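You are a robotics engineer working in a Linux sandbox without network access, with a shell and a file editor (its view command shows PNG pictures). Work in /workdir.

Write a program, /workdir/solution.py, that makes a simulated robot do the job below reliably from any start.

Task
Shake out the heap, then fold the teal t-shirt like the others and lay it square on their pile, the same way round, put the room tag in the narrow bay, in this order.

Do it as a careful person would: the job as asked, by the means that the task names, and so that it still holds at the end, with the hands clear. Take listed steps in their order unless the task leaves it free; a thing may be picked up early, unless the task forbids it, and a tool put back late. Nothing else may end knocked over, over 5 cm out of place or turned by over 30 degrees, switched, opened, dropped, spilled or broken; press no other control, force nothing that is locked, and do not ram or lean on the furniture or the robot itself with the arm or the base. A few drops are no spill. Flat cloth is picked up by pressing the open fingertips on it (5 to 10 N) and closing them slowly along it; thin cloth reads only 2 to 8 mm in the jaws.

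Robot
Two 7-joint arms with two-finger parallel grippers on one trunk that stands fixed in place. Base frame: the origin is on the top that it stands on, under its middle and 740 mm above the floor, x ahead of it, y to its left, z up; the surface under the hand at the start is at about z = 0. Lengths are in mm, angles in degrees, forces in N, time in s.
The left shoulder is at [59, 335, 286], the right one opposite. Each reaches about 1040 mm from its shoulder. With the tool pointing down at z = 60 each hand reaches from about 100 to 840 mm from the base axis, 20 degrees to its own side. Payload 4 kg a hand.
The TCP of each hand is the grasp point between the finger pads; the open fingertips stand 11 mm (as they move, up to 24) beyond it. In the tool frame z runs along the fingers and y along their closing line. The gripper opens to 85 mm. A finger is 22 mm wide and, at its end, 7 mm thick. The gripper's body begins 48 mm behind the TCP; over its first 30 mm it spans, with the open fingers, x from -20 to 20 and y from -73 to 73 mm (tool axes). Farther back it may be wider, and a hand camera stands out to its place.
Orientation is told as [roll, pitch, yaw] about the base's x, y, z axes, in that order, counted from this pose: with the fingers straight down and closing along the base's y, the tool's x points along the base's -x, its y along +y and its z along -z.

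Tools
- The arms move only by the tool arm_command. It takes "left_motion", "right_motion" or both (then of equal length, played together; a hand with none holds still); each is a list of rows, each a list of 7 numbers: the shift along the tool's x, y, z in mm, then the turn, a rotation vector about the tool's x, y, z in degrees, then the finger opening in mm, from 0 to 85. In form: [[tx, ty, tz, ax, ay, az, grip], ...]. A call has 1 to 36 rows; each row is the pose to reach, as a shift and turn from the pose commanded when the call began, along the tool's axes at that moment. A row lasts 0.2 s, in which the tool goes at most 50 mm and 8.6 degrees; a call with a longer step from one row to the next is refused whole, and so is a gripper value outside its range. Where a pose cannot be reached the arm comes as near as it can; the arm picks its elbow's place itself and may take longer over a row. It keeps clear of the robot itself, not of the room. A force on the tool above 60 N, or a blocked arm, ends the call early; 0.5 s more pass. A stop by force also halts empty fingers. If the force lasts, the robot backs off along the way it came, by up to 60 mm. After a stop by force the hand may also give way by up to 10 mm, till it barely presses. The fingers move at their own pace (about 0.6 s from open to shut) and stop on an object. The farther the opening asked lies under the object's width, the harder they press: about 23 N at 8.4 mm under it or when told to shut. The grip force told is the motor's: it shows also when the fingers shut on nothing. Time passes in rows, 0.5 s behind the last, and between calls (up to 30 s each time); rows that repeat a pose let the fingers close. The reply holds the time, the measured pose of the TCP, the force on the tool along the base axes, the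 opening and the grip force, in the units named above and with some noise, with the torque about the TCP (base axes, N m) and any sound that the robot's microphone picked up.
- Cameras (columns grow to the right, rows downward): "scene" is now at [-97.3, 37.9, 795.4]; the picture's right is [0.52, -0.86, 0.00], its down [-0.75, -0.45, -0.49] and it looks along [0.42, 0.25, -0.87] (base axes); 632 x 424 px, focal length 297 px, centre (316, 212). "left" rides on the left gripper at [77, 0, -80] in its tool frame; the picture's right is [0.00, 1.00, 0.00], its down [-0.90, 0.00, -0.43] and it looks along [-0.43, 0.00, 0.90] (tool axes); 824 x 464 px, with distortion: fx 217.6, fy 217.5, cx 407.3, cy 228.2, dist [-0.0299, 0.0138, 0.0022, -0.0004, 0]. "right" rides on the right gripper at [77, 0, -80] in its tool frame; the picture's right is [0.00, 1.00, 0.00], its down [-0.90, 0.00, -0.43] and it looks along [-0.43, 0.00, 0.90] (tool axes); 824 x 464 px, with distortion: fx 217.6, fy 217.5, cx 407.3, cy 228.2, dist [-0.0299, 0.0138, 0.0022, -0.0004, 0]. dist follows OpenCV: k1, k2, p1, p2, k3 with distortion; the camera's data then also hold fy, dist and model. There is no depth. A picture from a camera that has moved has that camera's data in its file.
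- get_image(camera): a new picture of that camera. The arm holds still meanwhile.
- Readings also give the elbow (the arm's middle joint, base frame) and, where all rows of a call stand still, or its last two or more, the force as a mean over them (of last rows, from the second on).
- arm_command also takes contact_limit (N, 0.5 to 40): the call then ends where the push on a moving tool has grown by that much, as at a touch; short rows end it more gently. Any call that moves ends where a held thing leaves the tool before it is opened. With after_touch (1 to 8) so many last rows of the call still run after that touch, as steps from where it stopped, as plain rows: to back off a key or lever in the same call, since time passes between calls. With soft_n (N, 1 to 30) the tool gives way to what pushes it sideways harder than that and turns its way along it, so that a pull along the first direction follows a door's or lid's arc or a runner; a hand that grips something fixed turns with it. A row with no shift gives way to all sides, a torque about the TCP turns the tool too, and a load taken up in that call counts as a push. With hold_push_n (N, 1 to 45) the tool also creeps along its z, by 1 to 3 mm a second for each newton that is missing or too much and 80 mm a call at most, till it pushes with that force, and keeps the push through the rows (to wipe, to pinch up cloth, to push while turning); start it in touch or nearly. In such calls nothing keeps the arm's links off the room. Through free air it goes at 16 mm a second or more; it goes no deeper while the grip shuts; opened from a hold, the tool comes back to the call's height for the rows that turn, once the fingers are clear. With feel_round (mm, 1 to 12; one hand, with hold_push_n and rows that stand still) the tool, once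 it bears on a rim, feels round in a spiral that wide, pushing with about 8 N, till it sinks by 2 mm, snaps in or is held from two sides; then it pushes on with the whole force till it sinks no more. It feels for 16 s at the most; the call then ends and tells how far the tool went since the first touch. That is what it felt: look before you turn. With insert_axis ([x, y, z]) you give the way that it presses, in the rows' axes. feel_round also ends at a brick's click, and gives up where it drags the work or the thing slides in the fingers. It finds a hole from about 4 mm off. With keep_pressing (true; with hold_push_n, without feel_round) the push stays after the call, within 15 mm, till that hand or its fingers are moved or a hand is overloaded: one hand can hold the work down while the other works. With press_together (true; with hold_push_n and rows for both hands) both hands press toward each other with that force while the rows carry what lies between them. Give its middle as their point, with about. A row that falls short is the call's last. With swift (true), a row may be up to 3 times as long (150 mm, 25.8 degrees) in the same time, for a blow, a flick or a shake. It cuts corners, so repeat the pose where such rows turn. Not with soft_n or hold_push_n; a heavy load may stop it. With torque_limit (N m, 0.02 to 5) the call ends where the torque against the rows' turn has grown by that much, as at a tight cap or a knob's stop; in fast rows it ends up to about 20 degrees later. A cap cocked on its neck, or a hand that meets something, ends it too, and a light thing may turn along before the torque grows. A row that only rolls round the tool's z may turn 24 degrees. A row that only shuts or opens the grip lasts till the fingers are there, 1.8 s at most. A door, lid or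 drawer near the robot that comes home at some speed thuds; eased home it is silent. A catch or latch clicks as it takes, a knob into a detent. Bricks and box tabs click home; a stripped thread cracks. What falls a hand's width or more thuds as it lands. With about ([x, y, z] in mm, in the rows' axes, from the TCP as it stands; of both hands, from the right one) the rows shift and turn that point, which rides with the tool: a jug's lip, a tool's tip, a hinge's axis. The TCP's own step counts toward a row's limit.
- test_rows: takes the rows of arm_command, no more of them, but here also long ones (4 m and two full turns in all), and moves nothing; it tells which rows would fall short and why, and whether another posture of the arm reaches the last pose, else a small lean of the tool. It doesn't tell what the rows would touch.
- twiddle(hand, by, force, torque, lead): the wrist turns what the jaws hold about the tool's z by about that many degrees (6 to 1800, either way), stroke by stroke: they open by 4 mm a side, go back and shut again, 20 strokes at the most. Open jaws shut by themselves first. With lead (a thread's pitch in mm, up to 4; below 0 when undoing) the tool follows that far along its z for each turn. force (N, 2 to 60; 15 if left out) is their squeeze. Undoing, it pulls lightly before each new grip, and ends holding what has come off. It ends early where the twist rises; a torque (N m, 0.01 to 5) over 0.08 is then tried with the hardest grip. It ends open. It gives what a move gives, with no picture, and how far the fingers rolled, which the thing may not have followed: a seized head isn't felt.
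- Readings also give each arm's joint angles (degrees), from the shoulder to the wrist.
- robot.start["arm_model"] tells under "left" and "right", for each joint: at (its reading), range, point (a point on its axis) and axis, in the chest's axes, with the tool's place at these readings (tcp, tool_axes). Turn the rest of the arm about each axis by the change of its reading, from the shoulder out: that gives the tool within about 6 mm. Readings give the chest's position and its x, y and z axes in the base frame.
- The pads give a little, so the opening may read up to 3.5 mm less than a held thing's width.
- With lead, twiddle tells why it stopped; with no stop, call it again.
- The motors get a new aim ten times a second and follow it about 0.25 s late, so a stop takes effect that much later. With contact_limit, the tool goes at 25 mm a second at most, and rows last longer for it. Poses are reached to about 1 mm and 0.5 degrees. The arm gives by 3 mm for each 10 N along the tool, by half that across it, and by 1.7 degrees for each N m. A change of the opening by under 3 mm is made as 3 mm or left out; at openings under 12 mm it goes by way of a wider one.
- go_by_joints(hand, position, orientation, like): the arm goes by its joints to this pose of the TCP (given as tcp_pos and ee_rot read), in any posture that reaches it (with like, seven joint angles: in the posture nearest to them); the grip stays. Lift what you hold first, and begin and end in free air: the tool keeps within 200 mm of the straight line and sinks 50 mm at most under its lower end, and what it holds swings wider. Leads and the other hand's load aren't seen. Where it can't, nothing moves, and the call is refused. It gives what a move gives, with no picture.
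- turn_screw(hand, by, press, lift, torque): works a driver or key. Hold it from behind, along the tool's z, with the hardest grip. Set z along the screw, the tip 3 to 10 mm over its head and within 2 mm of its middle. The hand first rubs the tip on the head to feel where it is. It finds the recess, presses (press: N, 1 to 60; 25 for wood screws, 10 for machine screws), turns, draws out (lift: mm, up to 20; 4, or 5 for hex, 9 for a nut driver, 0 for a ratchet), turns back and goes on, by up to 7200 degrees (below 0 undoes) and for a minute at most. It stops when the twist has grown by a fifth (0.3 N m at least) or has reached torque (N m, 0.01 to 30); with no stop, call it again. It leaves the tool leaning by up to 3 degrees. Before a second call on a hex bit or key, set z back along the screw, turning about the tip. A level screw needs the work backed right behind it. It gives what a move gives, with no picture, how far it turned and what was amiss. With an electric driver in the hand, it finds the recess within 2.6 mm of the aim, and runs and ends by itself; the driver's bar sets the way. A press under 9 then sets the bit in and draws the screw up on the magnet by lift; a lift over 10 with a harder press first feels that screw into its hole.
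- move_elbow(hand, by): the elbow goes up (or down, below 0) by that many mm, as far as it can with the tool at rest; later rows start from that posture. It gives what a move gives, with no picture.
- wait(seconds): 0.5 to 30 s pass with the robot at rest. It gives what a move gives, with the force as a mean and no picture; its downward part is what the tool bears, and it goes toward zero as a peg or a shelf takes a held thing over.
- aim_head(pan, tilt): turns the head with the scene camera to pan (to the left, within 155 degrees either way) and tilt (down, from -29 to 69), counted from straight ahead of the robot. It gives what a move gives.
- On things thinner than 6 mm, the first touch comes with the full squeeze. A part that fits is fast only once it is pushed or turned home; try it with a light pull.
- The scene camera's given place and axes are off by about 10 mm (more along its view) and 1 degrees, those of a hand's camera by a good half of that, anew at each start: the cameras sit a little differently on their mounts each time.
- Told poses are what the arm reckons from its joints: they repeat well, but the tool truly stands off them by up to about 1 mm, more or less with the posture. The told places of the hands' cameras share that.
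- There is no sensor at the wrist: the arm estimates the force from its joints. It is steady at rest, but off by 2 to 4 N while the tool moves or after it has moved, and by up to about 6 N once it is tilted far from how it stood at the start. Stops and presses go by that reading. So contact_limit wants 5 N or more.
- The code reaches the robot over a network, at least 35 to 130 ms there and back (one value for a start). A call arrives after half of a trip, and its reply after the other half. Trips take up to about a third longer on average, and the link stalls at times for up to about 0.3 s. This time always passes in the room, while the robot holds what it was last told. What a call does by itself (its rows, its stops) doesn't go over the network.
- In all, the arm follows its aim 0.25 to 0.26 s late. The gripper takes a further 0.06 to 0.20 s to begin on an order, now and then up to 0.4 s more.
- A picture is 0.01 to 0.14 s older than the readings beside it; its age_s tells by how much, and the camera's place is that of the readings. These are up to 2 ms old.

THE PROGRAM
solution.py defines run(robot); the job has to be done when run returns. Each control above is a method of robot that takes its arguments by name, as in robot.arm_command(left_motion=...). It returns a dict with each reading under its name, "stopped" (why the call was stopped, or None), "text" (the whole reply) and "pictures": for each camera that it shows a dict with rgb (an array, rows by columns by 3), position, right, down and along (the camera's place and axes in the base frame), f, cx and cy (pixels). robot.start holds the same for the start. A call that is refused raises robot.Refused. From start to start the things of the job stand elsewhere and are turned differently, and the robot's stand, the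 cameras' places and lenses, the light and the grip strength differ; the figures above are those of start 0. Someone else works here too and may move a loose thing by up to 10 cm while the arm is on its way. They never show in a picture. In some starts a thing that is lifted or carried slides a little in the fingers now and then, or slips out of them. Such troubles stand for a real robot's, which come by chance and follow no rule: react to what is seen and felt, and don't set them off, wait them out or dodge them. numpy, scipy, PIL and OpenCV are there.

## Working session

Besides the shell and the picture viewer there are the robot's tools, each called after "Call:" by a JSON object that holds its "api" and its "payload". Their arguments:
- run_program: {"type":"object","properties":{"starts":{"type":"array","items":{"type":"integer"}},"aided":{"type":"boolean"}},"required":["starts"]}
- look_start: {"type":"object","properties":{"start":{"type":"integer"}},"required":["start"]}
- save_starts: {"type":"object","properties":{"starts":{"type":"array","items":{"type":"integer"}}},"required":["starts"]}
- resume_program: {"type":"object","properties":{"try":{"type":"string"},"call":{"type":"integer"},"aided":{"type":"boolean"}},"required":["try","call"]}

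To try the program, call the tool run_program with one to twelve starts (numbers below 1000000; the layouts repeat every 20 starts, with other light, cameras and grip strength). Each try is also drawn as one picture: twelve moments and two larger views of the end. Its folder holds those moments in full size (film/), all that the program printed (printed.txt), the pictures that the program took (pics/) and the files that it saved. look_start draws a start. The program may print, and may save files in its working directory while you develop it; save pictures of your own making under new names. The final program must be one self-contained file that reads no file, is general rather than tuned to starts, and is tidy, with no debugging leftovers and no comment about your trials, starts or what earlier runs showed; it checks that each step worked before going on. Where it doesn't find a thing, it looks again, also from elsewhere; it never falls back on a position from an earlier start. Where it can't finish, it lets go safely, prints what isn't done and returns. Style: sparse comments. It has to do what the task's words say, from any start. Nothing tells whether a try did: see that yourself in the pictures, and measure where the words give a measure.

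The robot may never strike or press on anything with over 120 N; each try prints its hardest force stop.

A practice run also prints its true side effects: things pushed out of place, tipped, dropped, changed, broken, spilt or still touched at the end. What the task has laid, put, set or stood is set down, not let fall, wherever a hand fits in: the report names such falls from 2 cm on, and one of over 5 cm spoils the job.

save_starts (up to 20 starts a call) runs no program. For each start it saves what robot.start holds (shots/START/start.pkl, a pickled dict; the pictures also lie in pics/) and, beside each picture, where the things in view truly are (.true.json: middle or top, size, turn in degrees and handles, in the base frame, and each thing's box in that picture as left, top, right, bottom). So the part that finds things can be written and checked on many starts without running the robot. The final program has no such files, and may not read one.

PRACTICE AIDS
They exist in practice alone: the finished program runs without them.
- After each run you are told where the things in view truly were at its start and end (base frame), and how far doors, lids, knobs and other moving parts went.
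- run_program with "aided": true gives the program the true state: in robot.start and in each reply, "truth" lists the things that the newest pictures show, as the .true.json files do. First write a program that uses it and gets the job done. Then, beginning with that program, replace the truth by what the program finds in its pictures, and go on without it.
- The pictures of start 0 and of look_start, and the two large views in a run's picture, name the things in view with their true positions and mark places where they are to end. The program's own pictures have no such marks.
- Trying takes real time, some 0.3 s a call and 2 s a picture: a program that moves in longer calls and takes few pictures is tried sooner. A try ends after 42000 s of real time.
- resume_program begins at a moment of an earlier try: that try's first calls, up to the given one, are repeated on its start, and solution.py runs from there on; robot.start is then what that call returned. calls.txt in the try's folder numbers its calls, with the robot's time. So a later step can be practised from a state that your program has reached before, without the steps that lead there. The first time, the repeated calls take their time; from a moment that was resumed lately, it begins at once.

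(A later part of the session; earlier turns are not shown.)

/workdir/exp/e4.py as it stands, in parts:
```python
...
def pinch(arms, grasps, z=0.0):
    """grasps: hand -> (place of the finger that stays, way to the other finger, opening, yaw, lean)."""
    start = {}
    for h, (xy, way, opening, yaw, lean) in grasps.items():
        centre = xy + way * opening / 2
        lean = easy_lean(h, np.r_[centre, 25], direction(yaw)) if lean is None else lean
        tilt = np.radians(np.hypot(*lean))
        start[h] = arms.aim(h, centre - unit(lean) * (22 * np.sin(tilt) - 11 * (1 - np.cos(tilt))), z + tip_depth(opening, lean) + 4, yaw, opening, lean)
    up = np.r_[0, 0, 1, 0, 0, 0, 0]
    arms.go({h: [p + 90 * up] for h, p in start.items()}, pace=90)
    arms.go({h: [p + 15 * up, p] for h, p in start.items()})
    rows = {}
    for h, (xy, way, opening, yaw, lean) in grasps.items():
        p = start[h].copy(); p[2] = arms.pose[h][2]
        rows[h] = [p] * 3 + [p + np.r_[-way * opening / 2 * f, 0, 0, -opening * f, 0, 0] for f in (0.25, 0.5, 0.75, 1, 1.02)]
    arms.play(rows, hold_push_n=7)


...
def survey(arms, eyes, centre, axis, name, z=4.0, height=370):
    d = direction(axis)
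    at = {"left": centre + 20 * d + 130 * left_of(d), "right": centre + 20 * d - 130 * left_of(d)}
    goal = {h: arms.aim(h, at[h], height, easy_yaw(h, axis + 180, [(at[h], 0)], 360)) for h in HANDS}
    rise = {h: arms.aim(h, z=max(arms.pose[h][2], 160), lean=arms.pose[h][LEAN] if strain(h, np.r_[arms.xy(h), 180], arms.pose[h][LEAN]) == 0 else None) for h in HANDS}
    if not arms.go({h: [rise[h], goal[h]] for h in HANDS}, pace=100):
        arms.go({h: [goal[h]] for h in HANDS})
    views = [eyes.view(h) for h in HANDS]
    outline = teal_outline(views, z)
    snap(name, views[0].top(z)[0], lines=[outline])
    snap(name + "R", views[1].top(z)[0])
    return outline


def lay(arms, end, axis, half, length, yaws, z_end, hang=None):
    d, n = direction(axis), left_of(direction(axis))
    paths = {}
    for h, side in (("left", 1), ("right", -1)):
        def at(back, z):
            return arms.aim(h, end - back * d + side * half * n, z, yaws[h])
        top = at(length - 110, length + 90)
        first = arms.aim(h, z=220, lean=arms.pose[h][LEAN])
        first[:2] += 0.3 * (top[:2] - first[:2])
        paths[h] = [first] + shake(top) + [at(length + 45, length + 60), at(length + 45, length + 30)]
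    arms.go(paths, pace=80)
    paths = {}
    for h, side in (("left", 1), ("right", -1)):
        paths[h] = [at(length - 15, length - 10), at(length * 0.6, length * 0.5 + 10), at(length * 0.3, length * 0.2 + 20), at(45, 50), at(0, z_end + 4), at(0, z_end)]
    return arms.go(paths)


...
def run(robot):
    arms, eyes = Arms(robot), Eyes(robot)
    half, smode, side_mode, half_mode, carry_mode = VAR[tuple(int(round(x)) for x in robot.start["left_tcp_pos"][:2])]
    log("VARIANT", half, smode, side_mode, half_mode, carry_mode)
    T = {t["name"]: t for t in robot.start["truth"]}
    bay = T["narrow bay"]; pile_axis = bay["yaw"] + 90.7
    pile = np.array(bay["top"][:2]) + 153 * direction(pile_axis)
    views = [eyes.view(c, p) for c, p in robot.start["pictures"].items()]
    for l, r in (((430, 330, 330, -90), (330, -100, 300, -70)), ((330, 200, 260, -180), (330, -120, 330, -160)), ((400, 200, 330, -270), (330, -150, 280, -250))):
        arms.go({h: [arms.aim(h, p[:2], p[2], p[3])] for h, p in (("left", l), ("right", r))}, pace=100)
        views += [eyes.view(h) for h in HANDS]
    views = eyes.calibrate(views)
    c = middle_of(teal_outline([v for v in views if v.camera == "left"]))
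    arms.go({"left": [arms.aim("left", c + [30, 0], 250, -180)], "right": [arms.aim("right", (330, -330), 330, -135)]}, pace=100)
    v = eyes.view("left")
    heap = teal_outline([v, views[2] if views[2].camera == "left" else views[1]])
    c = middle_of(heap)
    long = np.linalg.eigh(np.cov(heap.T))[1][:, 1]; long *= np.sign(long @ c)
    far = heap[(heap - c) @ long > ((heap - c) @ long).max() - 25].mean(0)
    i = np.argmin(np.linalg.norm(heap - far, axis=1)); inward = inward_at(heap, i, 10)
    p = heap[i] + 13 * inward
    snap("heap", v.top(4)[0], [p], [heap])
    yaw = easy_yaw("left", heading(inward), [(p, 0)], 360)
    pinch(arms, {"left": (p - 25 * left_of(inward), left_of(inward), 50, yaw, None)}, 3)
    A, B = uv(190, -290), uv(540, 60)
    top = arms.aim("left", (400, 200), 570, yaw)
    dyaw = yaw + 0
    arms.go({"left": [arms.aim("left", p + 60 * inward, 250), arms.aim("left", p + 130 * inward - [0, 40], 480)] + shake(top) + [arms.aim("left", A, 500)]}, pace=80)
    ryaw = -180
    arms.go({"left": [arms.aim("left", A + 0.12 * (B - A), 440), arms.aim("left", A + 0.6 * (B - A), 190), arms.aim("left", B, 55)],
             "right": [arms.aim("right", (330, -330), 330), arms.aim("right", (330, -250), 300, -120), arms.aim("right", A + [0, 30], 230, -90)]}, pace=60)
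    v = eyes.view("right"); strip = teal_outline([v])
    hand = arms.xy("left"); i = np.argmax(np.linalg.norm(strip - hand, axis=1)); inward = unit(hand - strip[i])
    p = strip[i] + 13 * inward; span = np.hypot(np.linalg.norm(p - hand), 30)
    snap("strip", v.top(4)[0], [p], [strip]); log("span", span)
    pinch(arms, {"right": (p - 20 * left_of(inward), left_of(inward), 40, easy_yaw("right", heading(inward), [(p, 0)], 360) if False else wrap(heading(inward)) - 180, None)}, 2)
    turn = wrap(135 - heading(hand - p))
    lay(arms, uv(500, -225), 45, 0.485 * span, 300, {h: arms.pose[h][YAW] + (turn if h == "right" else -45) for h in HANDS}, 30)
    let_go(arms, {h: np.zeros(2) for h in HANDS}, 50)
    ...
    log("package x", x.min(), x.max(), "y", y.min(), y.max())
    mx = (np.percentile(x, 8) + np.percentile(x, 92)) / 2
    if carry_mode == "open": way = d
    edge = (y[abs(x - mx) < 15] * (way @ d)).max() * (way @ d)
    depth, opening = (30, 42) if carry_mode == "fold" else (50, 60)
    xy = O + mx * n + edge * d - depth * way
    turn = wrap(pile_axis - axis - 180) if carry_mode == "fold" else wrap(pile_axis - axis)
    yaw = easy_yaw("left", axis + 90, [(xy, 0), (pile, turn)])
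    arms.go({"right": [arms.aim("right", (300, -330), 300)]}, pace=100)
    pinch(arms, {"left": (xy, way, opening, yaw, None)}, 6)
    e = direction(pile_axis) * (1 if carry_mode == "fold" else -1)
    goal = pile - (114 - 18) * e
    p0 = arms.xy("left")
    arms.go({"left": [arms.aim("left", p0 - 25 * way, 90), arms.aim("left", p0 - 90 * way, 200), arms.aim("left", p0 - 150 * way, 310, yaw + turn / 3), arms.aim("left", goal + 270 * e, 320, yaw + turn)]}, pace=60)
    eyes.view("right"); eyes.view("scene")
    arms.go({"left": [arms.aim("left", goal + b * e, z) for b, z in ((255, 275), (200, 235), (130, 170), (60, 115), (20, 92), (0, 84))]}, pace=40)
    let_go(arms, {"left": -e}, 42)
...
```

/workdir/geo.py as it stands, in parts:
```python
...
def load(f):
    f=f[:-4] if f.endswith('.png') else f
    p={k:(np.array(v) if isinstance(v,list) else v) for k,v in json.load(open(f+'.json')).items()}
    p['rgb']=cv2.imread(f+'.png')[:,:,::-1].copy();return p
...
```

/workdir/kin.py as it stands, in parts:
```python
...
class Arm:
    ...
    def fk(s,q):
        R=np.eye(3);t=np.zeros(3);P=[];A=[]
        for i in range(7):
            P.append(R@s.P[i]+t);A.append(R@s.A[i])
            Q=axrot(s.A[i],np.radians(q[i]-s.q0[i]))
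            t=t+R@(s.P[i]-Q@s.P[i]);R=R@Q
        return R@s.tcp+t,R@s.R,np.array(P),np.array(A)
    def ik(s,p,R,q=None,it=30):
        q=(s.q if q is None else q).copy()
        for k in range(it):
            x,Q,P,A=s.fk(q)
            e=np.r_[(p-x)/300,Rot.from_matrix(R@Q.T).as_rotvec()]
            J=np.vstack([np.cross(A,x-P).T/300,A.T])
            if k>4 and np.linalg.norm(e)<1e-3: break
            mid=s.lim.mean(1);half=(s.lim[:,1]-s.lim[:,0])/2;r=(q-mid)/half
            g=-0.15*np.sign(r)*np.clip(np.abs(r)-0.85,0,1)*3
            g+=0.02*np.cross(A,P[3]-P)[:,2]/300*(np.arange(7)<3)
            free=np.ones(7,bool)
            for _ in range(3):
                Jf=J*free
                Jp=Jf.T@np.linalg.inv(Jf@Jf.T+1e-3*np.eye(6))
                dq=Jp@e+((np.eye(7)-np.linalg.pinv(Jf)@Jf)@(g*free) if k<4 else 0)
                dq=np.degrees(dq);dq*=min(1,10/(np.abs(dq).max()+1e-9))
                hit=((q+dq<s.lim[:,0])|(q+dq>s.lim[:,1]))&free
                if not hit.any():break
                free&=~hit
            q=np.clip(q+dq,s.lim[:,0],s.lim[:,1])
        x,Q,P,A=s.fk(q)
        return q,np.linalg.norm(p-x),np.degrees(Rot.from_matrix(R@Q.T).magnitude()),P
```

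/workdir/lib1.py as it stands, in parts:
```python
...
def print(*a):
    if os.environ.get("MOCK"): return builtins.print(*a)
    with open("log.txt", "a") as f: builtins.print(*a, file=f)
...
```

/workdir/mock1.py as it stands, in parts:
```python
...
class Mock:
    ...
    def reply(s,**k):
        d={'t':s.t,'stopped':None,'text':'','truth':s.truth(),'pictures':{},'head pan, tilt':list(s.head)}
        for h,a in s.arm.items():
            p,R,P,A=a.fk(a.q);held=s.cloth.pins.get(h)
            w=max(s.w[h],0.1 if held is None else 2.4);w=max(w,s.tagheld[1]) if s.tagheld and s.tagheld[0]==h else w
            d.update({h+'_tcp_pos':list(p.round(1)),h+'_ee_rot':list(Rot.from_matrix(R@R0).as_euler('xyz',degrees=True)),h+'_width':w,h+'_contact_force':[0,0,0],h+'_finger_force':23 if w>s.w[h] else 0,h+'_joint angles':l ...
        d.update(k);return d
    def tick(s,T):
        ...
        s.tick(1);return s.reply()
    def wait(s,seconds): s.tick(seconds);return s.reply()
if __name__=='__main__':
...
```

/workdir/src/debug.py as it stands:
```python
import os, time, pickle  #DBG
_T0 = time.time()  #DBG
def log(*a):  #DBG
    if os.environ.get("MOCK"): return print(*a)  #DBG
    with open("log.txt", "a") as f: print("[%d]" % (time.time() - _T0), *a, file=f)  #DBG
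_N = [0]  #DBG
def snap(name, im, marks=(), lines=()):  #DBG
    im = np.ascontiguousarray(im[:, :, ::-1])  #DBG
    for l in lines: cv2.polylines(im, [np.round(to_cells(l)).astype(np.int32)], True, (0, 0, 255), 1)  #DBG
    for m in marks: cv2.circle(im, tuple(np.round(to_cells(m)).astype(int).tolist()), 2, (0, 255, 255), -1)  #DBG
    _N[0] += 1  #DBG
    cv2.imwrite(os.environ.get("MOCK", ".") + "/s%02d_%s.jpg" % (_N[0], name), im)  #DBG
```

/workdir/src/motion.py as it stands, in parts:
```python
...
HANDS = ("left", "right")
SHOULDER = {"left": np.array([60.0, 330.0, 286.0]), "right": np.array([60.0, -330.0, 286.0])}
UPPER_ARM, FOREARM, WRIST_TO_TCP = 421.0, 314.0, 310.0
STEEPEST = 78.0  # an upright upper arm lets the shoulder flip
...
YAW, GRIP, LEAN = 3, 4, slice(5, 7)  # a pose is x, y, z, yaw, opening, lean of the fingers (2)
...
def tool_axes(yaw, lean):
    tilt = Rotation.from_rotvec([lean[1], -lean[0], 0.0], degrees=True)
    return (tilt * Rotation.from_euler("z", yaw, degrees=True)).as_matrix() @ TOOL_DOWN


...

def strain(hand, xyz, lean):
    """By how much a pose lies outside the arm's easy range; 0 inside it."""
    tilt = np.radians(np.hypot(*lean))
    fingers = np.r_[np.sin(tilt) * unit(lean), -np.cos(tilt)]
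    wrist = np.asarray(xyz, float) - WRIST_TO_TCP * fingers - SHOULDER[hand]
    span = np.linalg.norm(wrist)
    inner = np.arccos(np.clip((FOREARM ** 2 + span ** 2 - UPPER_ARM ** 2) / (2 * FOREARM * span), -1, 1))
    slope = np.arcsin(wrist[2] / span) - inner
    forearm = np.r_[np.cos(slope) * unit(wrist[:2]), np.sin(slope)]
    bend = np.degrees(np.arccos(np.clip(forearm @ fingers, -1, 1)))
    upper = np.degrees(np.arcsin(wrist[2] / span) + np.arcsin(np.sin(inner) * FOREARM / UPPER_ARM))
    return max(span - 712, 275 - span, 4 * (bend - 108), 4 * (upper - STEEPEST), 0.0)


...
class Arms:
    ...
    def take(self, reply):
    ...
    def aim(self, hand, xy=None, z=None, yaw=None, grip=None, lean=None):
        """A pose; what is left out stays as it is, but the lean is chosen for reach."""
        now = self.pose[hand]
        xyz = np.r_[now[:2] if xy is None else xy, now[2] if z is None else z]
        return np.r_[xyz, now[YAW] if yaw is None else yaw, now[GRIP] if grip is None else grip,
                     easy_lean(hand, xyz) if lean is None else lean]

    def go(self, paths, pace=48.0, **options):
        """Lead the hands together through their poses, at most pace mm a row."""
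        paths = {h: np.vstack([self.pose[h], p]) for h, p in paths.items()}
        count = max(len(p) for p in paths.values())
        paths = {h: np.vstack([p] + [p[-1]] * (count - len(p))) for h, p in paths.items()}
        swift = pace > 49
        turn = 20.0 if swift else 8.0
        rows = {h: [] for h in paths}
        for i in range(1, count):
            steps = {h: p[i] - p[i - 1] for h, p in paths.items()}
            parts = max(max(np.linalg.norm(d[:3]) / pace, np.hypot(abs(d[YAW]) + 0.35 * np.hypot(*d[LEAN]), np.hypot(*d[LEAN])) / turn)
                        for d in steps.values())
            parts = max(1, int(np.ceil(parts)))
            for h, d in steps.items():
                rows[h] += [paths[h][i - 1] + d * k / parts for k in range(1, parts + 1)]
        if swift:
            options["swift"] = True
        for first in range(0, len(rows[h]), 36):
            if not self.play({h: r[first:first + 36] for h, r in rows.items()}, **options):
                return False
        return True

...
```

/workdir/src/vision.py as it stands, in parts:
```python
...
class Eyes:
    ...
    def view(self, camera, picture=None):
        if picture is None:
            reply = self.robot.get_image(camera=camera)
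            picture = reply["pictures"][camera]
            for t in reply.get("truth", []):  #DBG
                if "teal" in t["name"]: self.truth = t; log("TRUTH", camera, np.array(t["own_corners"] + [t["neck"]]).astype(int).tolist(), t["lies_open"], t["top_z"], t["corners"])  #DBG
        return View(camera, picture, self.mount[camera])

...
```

```bash
cd /workdir; cat > qshow.py <<'EOF'
import json,sys,numpy as np
def swing(h,d):
    sh=np.array([60,330 if h=='left' else -330,286.]);import solution as S
    p=np.array(d['pose']);w=p[:3]-310*S.tool_axes(p[3],p[5:])[:,2]-sh;a=w/np.linalg.norm(w);e=np.array(d['elbow'])-sh
    up=np.array([0,0,1.])-a*a[2];up/=np.linalg.norm(up);return np.degrees(np.arctan2(e@np.cross(up,a),e@up))
if __name__=='__main__':
  for r in json.load(open(f'runs/007_start{sys.argv[1]}/q.json')):
    print(r['tag'],*['%s %s sw %d |'%(str(np.round(r[h]['pose'])[[0,1,2,3]].astype(int).tolist()).replace(' ',''),str(np.round(r[h]['q']).astype(int).tolist()).replace(' ',''),swing(h,r[h])) for h in('left','right')],'' if r.get('ok',1) else 'FAIL')
EOF
python3 qshow.py 8; python3 qshow.py 18 | tail -22 | awk 'NR%2==0'; for n in 3 11 4 12 8; do echo $n; grep -o 'REFUSED.*\|[a-z]* hand out of reach[^|]*\|TEXT [^N][^|]*' runs/007_start$n/log.txt | cut -c1-200; done
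```

```text
start [433,535,372,0] [-2,17,39,78,-10,89,-141] sw -13 | [372,53,269,0] [51,27,1,78,0,75,130] sw -1 | 
to [444,494,350,-32] [0,15,31,82,-8,85,-117] sw -9 | [395,-8,266,-31] [49,23,7,85,-3,72,108] sw 2 | 
to [457,454,329,-62] [1,15,25,86,-6,80,-94] sw -6 | [417,-70,262,-63] [48,20,16,91,-6,70,87] sw 5 | 
to [469,412,308,-94] [2,15,18,89,-4,77,-70] sw -4 | [438,-131,259,-94] [44,19,23,93,-8,69,66] sw 7 | 
to [479,372,286,-125] [2,17,11,91,-3,73,-46] sw -2 | [462,-192,256,-125] [43,20,33,95,-11,69,47] sw 11 | 
to [491,331,266,-156] [3,19,4,92,-1,70,-22] sw 0 | [483,-254,253,-157] [38,22,40,94,-15,69,28] sw 15 | 
to [500,300,250,-180] [3,21,-2,92,1,68,-4] sw 1 | [500,-300,250,-180] [35,25,46,93,-19,70,15] sw 20 | 
elbow [500,300,250,-180] [-39,42,-77,90,41,81,-42] sw 50 | [500,-300,250,-180] [36,25,46,93,-19,70,15] sw 20 | 
elbow [500,300,250,-180] [-39,42,-77,90,41,81,-42] sw 49 | [500,-299,249,-180] [52,43,87,93,-44,85,39] sw 54 | 
still [500,300,250,-180] [-39,42,-77,90,41,81,-42] sw 49 | [500,-299,250,-180] [52,43,87,93,-44,85,39] sw 54 | 
still [500,300,250,-180] [-39,42,-77,90,41,81,-42] sw 49 | [500,-299,250,-180] [52,43,87,93,-44,85,39] sw 54 | 
out [600,300,249,-180] [-26,50,-70,68,46,89,-34] sw 54 | [600,-301,250,-180] [37,51,79,71,-50,94,32] sw 59 | 
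in [500,300,250,-180] [-38,42,-77,90,41,82,-42] sw 49 | [500,-300,250,-180] [51,43,87,93,-44,86,39] sw 54 | 
out [600,300,250,-180] [-26,51,-70,68,47,90,-34] sw 54 | [600,-300,250,-180] [37,51,79,71,-50,94,32] sw 59 | 
in [500,300,250,-180] [-38,42,-77,90,41,82,-42] sw 49 | [500,-300,250,-180] [51,44,87,93,-44,86,38] sw 55 | 
elbow [500,300,250,-180] [-6,22,-14,91,6,68,-9] sw 7 | [500,-300,250,-180] [51,44,87,93,-44,86,38] sw 55 | 
elbow [500,300,250,-180] [-6,22,-14,91,6,68,-9] sw 7 | [500,-300,250,-180] [38,26,50,92,-21,71,16] sw 22 | 
still [499,300,250,-180] [-6,22,-14,91,6,68,-9] sw 7 | [500,-300,250,-180] [38,26,50,92,-21,72,16] sw 22 | 
still [499,300,250,-180] [-6,22,-14,91,6,68,-9] sw 7 | [500,-300,250,-180] [38,26,50,92,-21,72,16] sw 22 | 
out [600,300,250,-180] [-4,35,-12,69,7,77,-8] sw 9 | [600,-300,250,-180] [26,39,45,70,-26,81,16] sw 28 | 
in [500,300,250,-180] [-6,22,-13,91,5,68,-9] sw 7 | [499,-300,249,-180] [37,25,49,94,-20,70,16] sw 21 | 
out [600,300,250,-180] [-3,35,-12,69,7,77,-8] sw 9 | [600,-300,250,-180] [27,39,46,71,-27,81,16] sw 29 | 
in [501,300,249,-180] [-5,22,-13,91,5,68,-9] sw 6 | [500,-300,250,-180] [37,26,50,93,-21,71,17] sw 22 | 
through [339,324,315,-180] [-11,-4,-12,108,-1,74,0] sw 0 | [340,-324,314,-180] [54,-7,48,110,5,75,-8] sw -8 | 
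through [300,330,330,-180] [-12,-9,-10,110,-2,79,3] sw -1 | [300,-330,330,-180] [56,-16,42,112,10,80,-16] sw -18 | 
through [466,330,330,-180] [-8,14,-11,86,3,80,-2] sw 4 | [466,-330,330,-180] [41,18,57,88,-15,82,17] sw 19 | 
through [550,330,329,-180] [-6,26,-10,70,4,86,-3] sw 6 | [550,-331,329,-180] [30,31,54,71,-24,90,20] sw 29 | 
through [383,330,329,-180] [-10,2,-10,100,1,77,0] sw 1 | [383,-330,329,-180] [56,2,59,102,-2,78,4] sw 2 | 
through [300,329,330,-180] [-11,-9,-9,110,-2,79,3] sw -1 | [300,-331,330,-180] [55,-16,41,112,11,80,-17] sw -19 | 
through [466,331,330,-180] [-8,14,-10,86,2,80,-2] sw 4 | [466,-330,330,-180] [42,18,58,88,-16,82,17] sw 20 | 
through [550,330,330,-180] [-7,26,-11,70,5,85,-4] sw 7 | [550,-330,328,-180] [30,30,53,72,-24,89,20] sw 29 | 
joints [450,250,301,-180] [10,13,-1,93,0,74,-12] sw 1 | [550,-330,329,-180] [30,30,53,72,-24,89,20] sw 29 | 
joints [450,250,300,-180] [10,13,-1,92,0,74,-12] sw 1 | [450,-250,300,-180] [11,13,0,92,0,74,-12] sw -1 | 
yaw [500,300,250,-90] [42,28,58,93,-25,73,-70] sw -27 | [500,-300,250,-90] [23,22,28,92,-11,69,97] sw 10 | 
yaw [500,300,250,-91] [42,28,58,93,-25,73,-68] sw -27 | [500,-300,250,-91] [23,22,28,92,-11,69,96] sw 10 | 
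yaw [499,300,250,-153] [32,24,41,93,-16,69,-15] sw -17 | [500,-300,249,-153] [34,24,44,93,-18,70,40] sw 18 | 
yaw [500,300,250,-215] [23,22,27,92,-10,69,41] sw -10 | [501,-300,250,-215] [42,28,59,93,-25,73,-14] sw 28 | 
yaw [500,300,250,-277] [13,21,12,91,-5,68,97] sw -3 | [500,-299,250,-276] [49,36,76,93,-36,79,-66] sw 42 | 
yaw [500,300,250,-270] [15,21,15,92,-6,68,92] sw -5 | [500,-300,250,-270] [48,35,74,93,-34,79,-60] sw 40 | 
yaw [500,299,250,-210] [24,22,29,92,-11,68,37] sw -11 | [500,-300,250,-210] [42,28,58,93,-24,73,-10] sw 27 | 
side [499,130,249,-180] [45,28,32,84,-15,73,-11] sw -15 | [500,-131,250,-180] [54,31,48,84,-23,75,-4] sw 25 | 
side [499,450,250,-180] [9,25,38,89,-16,71,31] sw -16 | [500,-450,250,-180] [17,28,50,90,-22,73,36] sw 24 | 
side [502,131,251,-180] [44,28,32,84,-15,73,-11] sw -15 | [500,-131,250,-180] [53,31,48,84,-23,75,-4] sw 25 | 
side [499,451,250,-180] [9,25,37,90,-16,70,30] sw -16 | [501,-450,249,-180] [17,28,50,90,-22,73,36] sw 23 | 
3
11
4
right hand out of reach, approached as far as the arm can: row 1 (row 1: joint 1 at its end (1 is at the shoulder); short by 45.0 mm and 4.0 degrees) 
12
left hand out of reach, approached as far as the arm can: row 3 (row 3: joint 6 at its end (1 is at the shoulder); short by 19.0 mm and 1.0 degrees) 
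left hand out of reach, approached as far as the arm can: row 2 (row 2: joint 6 at its end (1 is at the shoulder); short by 15.0 mm and 0.0 degrees) 
left hand out of reach, approached as far as the arm can: row 2 (row 2: joint 6 at its end (1 is at the shoulder); short by 15.0 mm and 0.0 degrees) 
8
```

```bash
cd /workdir; cat > ikfit.py <<'EOF'
import pickle,json,numpy as np,os
from kin import *
from scipy.optimize import least_squares
os.environ['MOCK']='/tmp'
import solution as S
def track(a,q,poses,W,mid,lim):
    q=np.array(q,float)
    for p0,p1 in zip(poses[:-1],poses[1:]):
      for f in (.5,1):
        p=p0+(p1-p0)*f;R=S.tool_axes(p[3],p[5:]);q1=q.copy()
        for it in range(2):
            x,Q,P,A=a.fk(q);e=np.r_[(p[:3]-x)/300,Rot.from_matrix(R@Q.T).as_rotvec()]
            J=np.vstack([np.cross(A,x-P).T/300,A.T]);Jp=(W[:,None]*J.T)@np.linalg.inv((J*W)@J.T+1e-4*np.eye(6))
            r=(q-a.lim.mean(1))/(a.lim[:,1]-a.lim[:,0])*2
            g=-(mid*r+lim*r**5)*np.linalg.norm(e)
            q=q+np.degrees(Jp@e+(np.eye(7)-np.linalg.pinv(J)@J)@g)
    return q
D=[]
for n in (3,18,8):
    st=pickle.load(open(f'shots/{n}/start.pkl','rb'));L=json.load(open(f'runs/007_start{n}/q.json'))
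    for a,b in zip(L[:-1],L[1:]):
        for h,r in b.get('rows',{}).items():
            if b['ok'] and np.abs(np.array(a[h]['q'])-b[h]['q']).max()>15: D.append((Arm(st['arm_model'][h]),a[h]['q'],np.array([a[h]['pose']]+r),np.array(b[h]['q'])))
D=D[::2];print(len(D))
def res(x): return np.concatenate([(track(a,q,P,np.exp(np.r_[0,x[:6]]),x[6],x[7])-q1)[[0,2,4]] for a,q,P,q1 in D])
r=res(np.zeros(8));print('plain',np.abs(r).mean(),np.abs(r).max())
f=least_squares(lambda x:np.r_[res(x),x*.5],np.zeros(8),loss='soft_l1',max_nfev=8,diff_step=None);r=res(f.x);print(np.exp(f.x[:6]).round(2),f.x[6:],np.abs(r).mean(),np.abs(r).max())
EOF
timeout 500 python3 ikfit.py; python3 - <<'EOF'
import json,numpy as np,qshow
for n in (3,11):
    L=json.load(open(f'runs/007_start{n}/q.json'))
    for h in('left','right'):
        q=np.array([r[h]['q'] for r in L]);print(n,h,q.min(0).round(),q.max(0).round());print('   ',[int(qshow.swing(h,r[h])) for r in L[::3]])
EOF
```

```text
99
plain 1.7832213933950036 43.24495889854118
[0.67 0.91 5.9  1.42 1.32 0.88] [ 0.05599578 -0.20696286] 1.722761479660128 41.70862959940209
3 left [ -57.   -1.  -93.   41.  -13.   19. -145.] [ 58.  70.  59. 137.  64. 114. 115.]
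    [-15, -3, 19, 16, 16, 12, 30, 12, 12, 27, 20, 18, 19, 8, 7, 4, 8, 10, 9, 19, 16, 12, 8, 11, 13, 5, 12, 14, 15, 3, -3, 3, 4, 68, 67, 67]
3 right [-24.   9. -32.  28. -50.  22. -67.] [ 92.  71. 103. 130.  20. 110. 132.]
    [-1, 29, 65, 2, 2, 2, 2, -4, -9, -13, -6, -14, -14, 32, 32, 4, 4, 8, 6, 4, 3, 4, 4, 3, 4, 8, 10, 13, 19, -10, -10, -10, -10, -10, -10, -10]
11 left [ -73.   -3. -122.   35.  -23.   28. -148.] [ 51.  75.  32. 137.  74. 118.  98.]
    [-4, 2, 37, 34, 34, 22, 38, 22, 21, 33, 22, 21, 22, 13, 44, 30, 18, 21, 25, 0, 0, 0, 0, 2, 4, 3, 1, 27, 26, 21, 16, 43, 46, 53, 96, 77, 79]
11 right [ -8.  11. -54.  18. -62.  25. -71.] [ 91.  75.  99. 134.  30. 110. 130.]
    [-1, 23, 58, 1, 1, 1, 1, -5, -6, -37, -17, -32, -32, 16, 13, 4, -12, -17, -25, 21, 12, 11, 12, 13, 14, 14, 19, 40, 40, 29, 19, 10, 10, 10, 10, 10, 10]
```

```bash
cd /workdir; python3 - <<'EOF'
import json,numpy as np,qshow
for n in (3,11):
    L=json.load(open(f'runs/007_start{n}/q.json'))
    for h in('left','right'):
        for a,b in zip(L[:-1],L[1:]):
            s0,s1=qshow.swing(h,a[h]),qshow.swing(h,b[h])
            if abs(s1-s0)>20: print(n,h[0],b['tag'],'dt %.1f'%(b['t']-a['t']),*[str(np.round(x[h][k]).astype(int).tolist()).replace(' ','').replace(',60','') for x in(a,b) for k in('pose','q')],int(s0),int(s1))
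EOF
```

```text
3 l 12 dt 2.5 [297,312,262,-194,-1,-6,4] [-40,-1,-47,116,3,70,6] [252,187,320,-228,-1,-22,17] [-10,24,-65,96,12,101,-12] 0 27
3 l 45 dt 1.9 [483,201,310,-255,-1,0,0] [-7,23,-36,82,13,80,46] [498,423,317,-306,-1,0,0] [-54,45,-88,79,45,96,98] 17 60
3 r 1 dt 1.7 [331,-100,300,-69,85,-6,-5] [62,14,27,94,-5,82,77] [330,-116,324,-142,85,-8,-6] [90,22,74,92,-17,91,23] 6 29
3 r 2 dt 1.8 [330,-120,330,-160,85,-8,-6] [91,24,78,91,-19,93,9] [330,-144,290,-232,85,-9,-7] [90,41,99,98,-32,98,-39] 32 58
3 r 3 dt 1.8 [331,-150,280,-250,85,-10,-7] [88,46,103,99,-35,100,-51] [330,-253,309,-184,85,-18,-3] [52,13,48,98,-8,91,-7] 65 11
3 r 15 dt 2.5 [639,67,94,-45,50,0,0] [32,69,-12,28,11,84,98] [552,33,267,-90,50,2,1] [45,43,22,51,-15,86,62] -14 14
3 r 19 dt 2.4 [339,17,283,-178,-1,0,0] [89,27,58,88,-23,78,-27] [385,-53,400,-135,-1,0,0] [52,16,17,72,-4,94,9] 27 4
3 r 40 dt 1.6 [521,141,102,-223,36,-13,12] [46,62,25,47,-40,81,-67] [534,99,244,-169,36,-6,5] [36,52,-8,37,-1,92,-30] 20 -10
11 l 2 dt 1.6 [330,200,260,-181,85,-12,6] [19,13,-8,103,1,78,-27] [386,201,316,-252,85,-7,3] [-23,23,-64,90,18,87,29] 3 27
11 l 12 dt 2.6 [338,424,55,-163,-1,0,0] [-48,33,-39,133,46,28,-46] [298,311,262,-175,-1,-5,4] [-73,-3,-76,116,1,70,-9] 21 -5
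11 l 12 dt 1.9 [298,311,262,-175,-1,-5,4] [-73,-3,-76,116,1,70,-9] [254,186,320,-208,-1,-21,16] [-13,26,-73,96,14,100,-36] -5 33
11 l 16 dt 2.0 [315,246,258,-203,44,-12,8] [-18,14,-47,107,11,78,-11] [352,312,146,-271,38,-2,2] [-48,36,-76,124,43,58,37] 13 40
11 l 42 dt 1.8 [203,92,300,-133,36,-10,17] [32,15,-34,97,6,90,-115] [316,52,157,-205,41,-2,3] [4,42,-69,107,42,66,-64] 11 43
11 l 45 dt 2.2 [333,130,314,-270,-1,0,0] [-20,46,-109,99,44,97,-1] [437,341,318,-291,-1,0,1] [-42,63,-122,92,58,117,45] 69 98
11 r 1 dt 2.4 [330,-100,300,-70,85,-6,-5] [50,13,12,94,-3,82,73] [330,-116,324,-142,85,-7,-6] [87,19,66,92,-14,90,19] 2 23
11 r 2 dt 1.6 [330,-120,331,-160,85,-8,-6] [89,22,74,91,-17,93,6] [330,-145,290,-232,85,-9,-7] [91,37,95,98,-29,95,-44] 28 52
11 r 3 dt 1.9 [330,-150,279,-250,85,-10,-7] [89,42,99,100,-33,97,-55] [330,-253,309,-184,85,-18,-3] [49,12,43,98,-7,91,-8] 58 10
11 r 12 dt 1.9 [376,6,262,-91,-1,0,0] [30,25,-26,85,11,72,33] [503,-65,320,-45,-1,0,0] [5,38,-54,64,30,91,83] -13 -37
11 r 15 dt 2.4 [638,69,94,-45,50,0,0] [29,71,-31,27,29,86,93] [532,25,286,-99,50,2,1] [40,39,7,54,-5,85,47] -32 3
11 r 22 dt 2.4 [603,137,94,-45,36,0,0] [38,74,-21,18,20,89,90] [532,67,265,-90,36,3,2] [44,43,10,51,-7,84,54] -25 5
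```

```bash
cd /workdir; grep elbow runs/007_start8/calls.txt -B1 | head; grep -B1 joints runs/007_start8/calls.txt; python3 - <<'EOF'
s=open('src/motion.py').read()
s=s.replace('''def strain(hand, xyz, lean):
    """By how much a pose lies outside the arm's easy range; 0 inside it."""
''','''def posture(hand, xyz, lean):
    """Shoulder to wrist, the upper arm's slope and the wrist's bend, with the elbow up."""
''')
s=s.replace('''    return max(span - 712, 275 - span, 4 * (bend - 108), 4 * (upper - STEEPEST), 0.0)
''','''    return span, upper, bend


def strain(hand, xyz, lean):
    """By how much a pose lies outside the arm's easy range; 0 inside it."""
    span, upper, bend = posture(hand, xyz, lean)
    return max(span - 712, 275 - span, 4 * (bend - 106), 4 * (upper - STEEPEST), 0.0)
''')
s=s.replace('''    def go(self, paths''','''    def raise_elbows(self, hands=HANDS):
        for h in hands:
            upper = posture(h, self.pose[h][:3], self.pose[h][LEAN])[1]
            sag = SHOULDER[h][2] + UPPER_ARM * np.sin(np.radians(upper)) - self.reading[h + "_elbow"][2]
            if sag > 22:
                self.take(self.robot.move_elbow(hand=h, by=float(sag)))
                log("ELBOW", h, round(sag), self.reading["t"], self.reading[h + "_joint angles"])  #DBG

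    def go(self, paths''')
open('src/motion.py','w').write(s)
s=open('exp/e4.py').read()
s=s.replace("""    arms.go({h: [p + 90 * up] for h, p in start.items()}, pace=90)
    arms.go({h: [p + 15 * up, p] for h, p in start.items()})
""","""    for attempt in range(3):
        ok = arms.go({h: [p + 90 * up] for h, p in start.items()}, pace=90)
        arms.raise_elbows(start)
        if ok: break
    arms.go({h: [p + 15 * up, p] for h, p in start.items()})
""")
s=s.replace("""    views = [eyes.view(h) for h in HANDS]
    outline""","""    arms.raise_elbows()
    views = [eyes.view(h) for h in HANDS]
    outline""")
s=s.replace("""    arms.go(paths, pace=80)
    paths = {}
    for h, side in (("left", 1), ("right", -1)):
        paths[h]""","""    arms.go(paths, pace=80)
    arms.raise_elbows()
    paths = {}
    for h, side in (("left", 1), ("right", -1)):
        paths[h]""")
s=s.replace("""    v = eyes.view("left")
    heap =""","""    arms.raise_elbows()
    v = eyes.view("left")
    heap =""")
s=s.replace('"right": [arms.aim("right", (330, -330), 330, -135)]','"right": [arms.aim("right", (420, -300), 300, -135)]').replace('[arms.aim("right", (330, -330), 330), arms.aim("right", (330, -250), 300, -120),','[arms.aim("right", (420, -300), 300), arms.aim("right", (400, -220), 280, -120),').replace('arms.aim("right", (300, -330), 300)','arms.aim("right", (420, -300), 300)')
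s=s.replace("((430, 330, 330, -90), (330, -100, 300, -70)), ((330, 200, 260, -180), (330, -120, 330, -160)), ((400, 200, 330, -270), (330, -150, 280, -250))","((450, 330, 330, -90), (380, -80, 300, -70)), ((400, 200, 260, -180), (380, -100, 330, -160)), ((430, 200, 330, -270), (380, -120, 280, -250))")
open('exp/e4.py','w').write(s)
s=open('mock1.py').read()
s=s.replace("    def wait(s,seconds)","""    def move_elbow(s,hand,by):
        a=s.arm[hand];p,R=a.fk(a.q)[:2]
        for k in range(60): a.q=a.ik(p,R,up=.3)[0]
        s.tick(1.2);return s.reply()
    def wait(s,seconds)""")
open('mock1.py','w').write(s)
s=open('kin.py').read()
s=s.replace("def ik(s,p,R,q=None,it=30)","def ik(s,p,R,q=None,it=30,up=0.)").replace("g+=0.02*np.cross","g+=up*np.cross")
open('kin.py','w').write(s)
EOF
cat src/motion.py src/debug.py src/vision.py exp/e4.py > solution.py
export FLAT=1; (python3 mock1.py 3 11 18 > /tmp/a.txt 2>&1 &  python3 mock1.py 4 8 12 > /tmp/b.txt 2>&1; wait); cat /tmp/a.txt /tmp/b.txt | grep -v '^TRUTH\|^MOVE\|^CALIB\|^strip\|^side\|^span\|^length\|^package\|^final' | cut -c1-110
```

```text
6 8.5 s arm_command
7 11.7 s move_elbow
8 13.9 s move_elbow
--
14 23.6 s arm_command
15 26.5 s move_elbow
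16 28.6 s move_elbow
30 49.4 s arm_command
31 51.2 s go_by_joints
32 55.1 s go_by_joints
VARIANT 125 along out hem fold
== start 3 t 113 awake 57
VARIANT 125 across on collar fold
ELBOW left 24 62.100000000000165 [np.float64(35.126062414081915), np.float64(50.14272224110453), np.float64(2.
  !! {'HANDS': (-1, [167.0, -39.0, 160.0], [265.0, -133.0, 160.0])}
== start 11 t 117 awake 59
VARIANT 110 along on hem fold
== start 18 t 112 awake 57
VARIANT 150 along out hem open
ELBOW left 30 99.20000000000068 [np.float64(17.908307649242847), np.float64(31.036220742791077), np.float64(2.
== start 4 t 114 awake 58
VARIANT 125 across out collar fold
  !! {'HANDS': (0, [160.0, -46.0, 160.0], [260.0, -139.0, 160.0])}
== start 8 t 115 awake 58
VARIANT 150 across on hem fold
ELBOW left 28 61.500000000000156 [np.float64(35.0942086474941), np.float64(50.17958916039863), np.float64(2.33
== start 12 t 115 awake 57
```

```bash
cd /workdir; sed -i 's/if strain(h, np.r_\[arms.xy(h), 180\], arms.pose\[h\]\[LEAN\]) == 0 else None/if posture(h, np.r_[arms.xy(h), 170], arms.pose[h][LEAN])[0] < 712 else None/' exp/e4.py; cat src/motion.py src/debug.py src/vision.py exp/e4.py > solution.py
export FLAT=1; (python3 mock1.py 11 > /tmp/a.txt 2>&1 &  python3 mock1.py 8 > /tmp/b.txt 2>&1; wait); cat /tmp/a.txt /tmp/b.txt | grep  '!!\|==\|Error' | cut -c1-110
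```

```text
== start 11 t 117 awake 59
== start 8 t 115 awake 58
```

Call:
{"api": "run_program", "payload": {"starts": [3,11,18,4,8,12], "aided": true}}

```text
start 3: the program crashed; ended at 91 s after 46 calls; force stops 1, the hardest at 78 N; side effects: none; picture: runs/008_start3/film.png
truly, at the start (base frame, mm): teal t-shirt middle [510.0, 636.0, 32.0], its own corners (two of the hem, then the upper outer ends) [[448.0, 587.0, 1.0], [503.0, 635.0, 1.0], [607.0, 582.0, 1.0], [422.0, 668.0, 1.0]], the middle of its top edge [592.0, 665.0, 5.0], 21% lying open; room tag middle [167.0, -228.0, 9.0], turned 25.0 degrees; narrow bay top [720.0, 234.0, 6.0], turned 41.0 degrees; folded yellow t-shirt middle [621.0, 351.0, 37.0], turned 42.0 degrees; folded red t-shirt middle [617.0, 357.0, 16.0], turned 41.0 degrees; washing tray middle [636.0, 329.0, 9.0], turned 41.0 degrees; red tape gun middle [338.0, 756.0, 29.0], turned 45.0 degrees
truly, at the end (base frame, mm): teal t-shirt middle [435.0, 132.0, 7.0], its own corners (two of the hem, then the upper outer ends) [[405.0, -94.0, 1.0], [190.0, 84.0, 3.0], [394.0, 272.0, 4.0], [534.0, 75.0, 18.0]], the middle of its top edge [484.0, 184.0, 6.0], 74% lying open; room tag middle [167.0, -228.0, 9.0], turned 25.0 degrees; narrow bay top [720.0, 234.0, 6.0], turned 41.0 degrees; washing tray middle [636.0, 329.0, 9.0], turned 41.0 degrees; folded red t-shirt middle [617.0, 357.0, 16.0], turned 41.0 degrees; folded yellow t-shirt middle [621.0, 351.0, 37.0], turned 42.0 degrees
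Traceback (most recent call last):
  File "solution.py", line 529, in run
    pinch(arms, grasps, 1)
    ~~~~~^^^^^^^^^^^^^^^^^
  File "solution.py", line 385, in pinch
    arms.play(rows, hold_push_n=7)
    ~~~~~~~~~^^^^^^^^^^^^^^^^^^^^^
  File "solution.py", line 156, in play
    reply = self.robot.arm_command(**call, **options)
Refused: row 1 steps farther than a row can; nothing moved

start 11: the program ran to its end; ended at 148 s after 81 calls; force stops 0; side effects: none; picture: runs/008_start11/film.png
truly, at the start (base frame, mm): teal t-shirt middle [509.0, 675.0, 32.0], its own corners (two of the hem, then the upper outer ends) [[458.0, 614.0, 1.0], [502.0, 673.0, 1.0], [615.0, 644.0, 1.0], [415.0, 688.0, 1.0]], the middle of its top edge [583.0, 721.0, 5.0], 21% lying open; room tag middle [185.0, -243.0, 9.0], turned 27.0 degrees; narrow bay top [768.0, 278.0, 6.0], turned 58.0 degrees; folded yellow t-shirt middle [639.0, 360.0, 37.0], turned 59.0 degrees; red tape gun middle [338.0, 756.0, 29.0], turned 45.0 degrees; folded red t-shirt middle [627.0, 359.0, 16.0], turned 58.0 degrees
truly, at the end (base frame, mm): teal t-shirt middle [606.0, 358.0, 54.0], its own corners (two of the hem, then the upper outer ends) [[469.0, 341.0, 2.0], [507.0, 511.0, 8.0], [714.0, 348.0, 96.0], [556.0, 286.0, 18.0]], the middle of its top edge [679.0, 327.0, 67.0], 35% lying open; room tag middle [185.0, -243.0, 9.0], turned 27.0 degrees; narrow bay top [768.0, 278.0, 6.0], turned 58.0 degrees; folded yellow t-shirt middle [639.0, 360.0, 37.0], turned 59.0 degrees; folded red t-shirt middle [627.0, 359.0, 16.0], turned 58.0 degrees; washing tray middle [660.0, 344.0, 9.0], turned 58.0 degrees

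start 18: the program crashed; ended at 93 s after 51 calls; force stops 0; side effects: none; picture: runs/008_start18/film.png
truly, at the start (base frame, mm): teal t-shirt middle [520.0, 657.0, 32.0], its own corners (two of the hem, then the upper outer ends) [[467.0, 598.0, 1.0], [513.0, 654.0, 1.0], [625.0, 621.0, 1.0], [427.0, 673.0, 1.0]], the middle of its top edge [596.0, 699.0, 5.0], 20% lying open; room tag middle [168.0, -237.0, 9.0], turned 64.0 degrees; narrow bay top [757.0, 273.0, 6.0], turned 52.0 degrees; folded yellow t-shirt middle [637.0, 369.0, 37.0], turned 53.0 degrees; folded red t-shirt middle [625.0, 370.0, 16.0], turned 51.0 degrees; washing tray middle [657.0, 351.0, 9.0], turned 52.0 degrees; red tape gun middle [338.0, 756.0, 29.0], turned 45.0 degrees
truly, at the end (base frame, mm): teal t-shirt middle [413.0, 140.0, 9.0], its own corners (two of the hem, then the upper outer ends) [[336.0, -48.0, 2.0], [175.0, 99.0, 13.0], [369.0, 264.0, 7.0], [475.0, 118.0, 8.0]], the middle of its top edge [472.0, 185.0, 6.0], 57% lying open; room tag middle [168.0, -237.0, 9.0], turned 64.0 degrees; folded yellow t-shirt middle [637.0, 369.0, 37.0], turned 53.0 degrees
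Traceback (most recent call last):
  File "solution.py", line 529, in run
    pinch(arms, grasps, 1)
    ~~~~~^^^^^^^^^^^^^^^^^
  File "solution.py", line 385, in pinch
    arms.play(rows, hold_push_n=7)
    ~~~~~~~~~^^^^^^^^^^^^^^^^^^^^^
  File "solution.py", line 156, in play
    reply = self.robot.arm_command(**call, **options)
Refused: row 1 steps farther than a row can; nothing moved

start 4: the program crashed; ended at 87 s after 46 calls; force stops 0; side effects: none; picture: runs/008_start4/film.png
truly, at the start (base frame, mm): teal t-shirt middle [545.0, 629.0, 32.0], its own corners (two of the hem, then the upper outer ends) [[492.0, 570.0, 1.0], [538.0, 627.0, 1.0], [650.0, 593.0, 1.0], [452.0, 645.0, 1.0]], the middle of its top edge [621.0, 671.0, 5.0], 21% lying open; room tag middle [224.0, -286.0, 9.0], turned 52.0 degrees; narrow bay top [766.0, 209.0, 6.0], turned 44.0 degrees; red tape gun middle [373.0, 720.0, 29.0], turned 45.0 degrees; folded yellow t-shirt middle [661.0, 321.0, 37.0], turned 45.0 degrees; folded red t-shirt middle [656.0, 325.0, 16.0], turned 43.0 degrees
truly, at the end (base frame, mm): teal t-shirt middle [422.0, 153.0, 6.0], its own corners (two of the hem, then the upper outer ends) [[338.0, -74.0, 2.0], [172.0, 151.0, 2.0], [376.0, 342.0, 1.0], [570.0, 59.0, 16.0]], the middle of its top edge [463.0, 164.0, 6.0], 74% lying open; room tag middle [224.0, -286.0, 9.0], turned 52.0 degrees; narrow bay top [766.0, 209.0, 6.0], turned 44.0 degrees; folded yellow t-shirt middle [661.0, 321.0, 37.0], turned 45.0 degrees; folded red t-shirt middle [656.0, 325.0, 16.0], turned 43.0 degrees; washing tray middle [678.0, 300.0, 9.0], turned 44.0 degrees
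Traceback (most recent call last):
  File "solution.py", line 529, in run
    pinch(arms, grasps, 1)
    ~~~~~^^^^^^^^^^^^^^^^^
  File "solution.py", line 385, in pinch
    arms.play(rows, hold_push_n=7)
    ~~~~~~~~~^^^^^^^^^^^^^^^^^^^^^
  File "solution.py", line 156, in play
    reply = self.robot.arm_command(**call, **options)
Refused: row 1 steps farther than a row can; nothing moved

start 8: the program ran to its end; ended at 146 s after 81 calls; force stops 0; side effects: none; picture: runs/008_start8/film.png
truly, at the start (base frame, mm): teal t-shirt middle [559.0, 626.0, 32.0], its own corners (two of the hem, then the upper outer ends) [[509.0, 564.0, 1.0], [552.0, 623.0, 1.0], [665.0, 596.0, 1.0], [465.0, 637.0, 1.0]], the middle of its top edge [632.0, 673.0, 5.0], 21% lying open; room tag middle [202.0, -259.0, 9.0], turned 34.0 degrees; narrow bay top [778.0, 225.0, 6.0], turned 53.0 degrees; red tape gun middle [373.0, 720.0, 29.0], turned 45.0 degrees
truly, at the end (base frame, mm): teal t-shirt middle [599.0, 331.0, 53.0], its own corners (two of the hem, then the upper outer ends) [[459.0, 315.0, 18.0], [439.0, 391.0, 18.0], [580.0, 411.0, 51.0], [615.0, 288.0, 81.0]], the middle of its top edge [701.0, 289.0, 59.0], 32% lying open; room tag middle [202.0, -259.0, 9.0], turned 34.0 degrees; narrow bay top [778.0, 225.0, 6.0], turned 53.0 degrees; folded yellow t-shirt middle [657.0, 318.0, 37.0], turned 54.0 degrees; folded red t-shirt middle [645.0, 318.0, 16.0], turned 53.0 degrees; washing tray middle [677.0, 301.0, 9.0], turned 53.0 degrees

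start 12: the program ran to its end; ended at 138 s after 76 calls; force stops 0; side effects: none; picture: runs/008_start12/film.png
truly, at the start (base frame, mm): teal t-shirt middle [532.0, 620.0, 32.0], its own corners (two of the hem, then the upper outer ends) [[475.0, 565.0, 1.0], [525.0, 618.0, 1.0], [634.0, 577.0, 1.0], [440.0, 643.0, 1.0]], the middle of its top edge [610.0, 657.0, 5.0], 21% lying open; room tag middle [220.0, -271.0, 9.0], turned 58.0 degrees; narrow bay top [753.0, 194.0, 6.0], turned 35.0 degrees; red tape gun middle [373.0, 720.0, 29.0], turned 45.0 degrees; folded yellow t-shirt middle [667.0, 320.0, 37.0], turned 36.0 degrees; folded red t-shirt middle [666.0, 329.0, 16.0], turned 34.0 degrees; washing tray middle [680.0, 297.0, 9.0], turned 35.0 degrees
truly, at the end (base frame, mm): teal t-shirt middle [646.0, 344.0, 62.0], its own corners (two of the hem, then the upper outer ends) [[630.0, 366.0, 52.0], [663.0, 364.0, 49.0], [647.0, 468.0, 23.0], [529.0, 360.0, 7.0]], the middle of its top edge [574.0, 409.0, 29.0], 29% lying open; room tag middle [220.0, -271.0, 9.0], turned 58.0 degrees; narrow bay top [753.0, 194.0, 6.0], turned 35.0 degrees; folded yellow t-shirt middle [667.0, 320.0, 37.0], turned 36.0 degrees; folded red t-shirt middle [666.0, 329.0, 16.0], turned 34.0 degrees; washing tray middle [680.0, 297.0, 9.0], turned 35.0 degrees
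```

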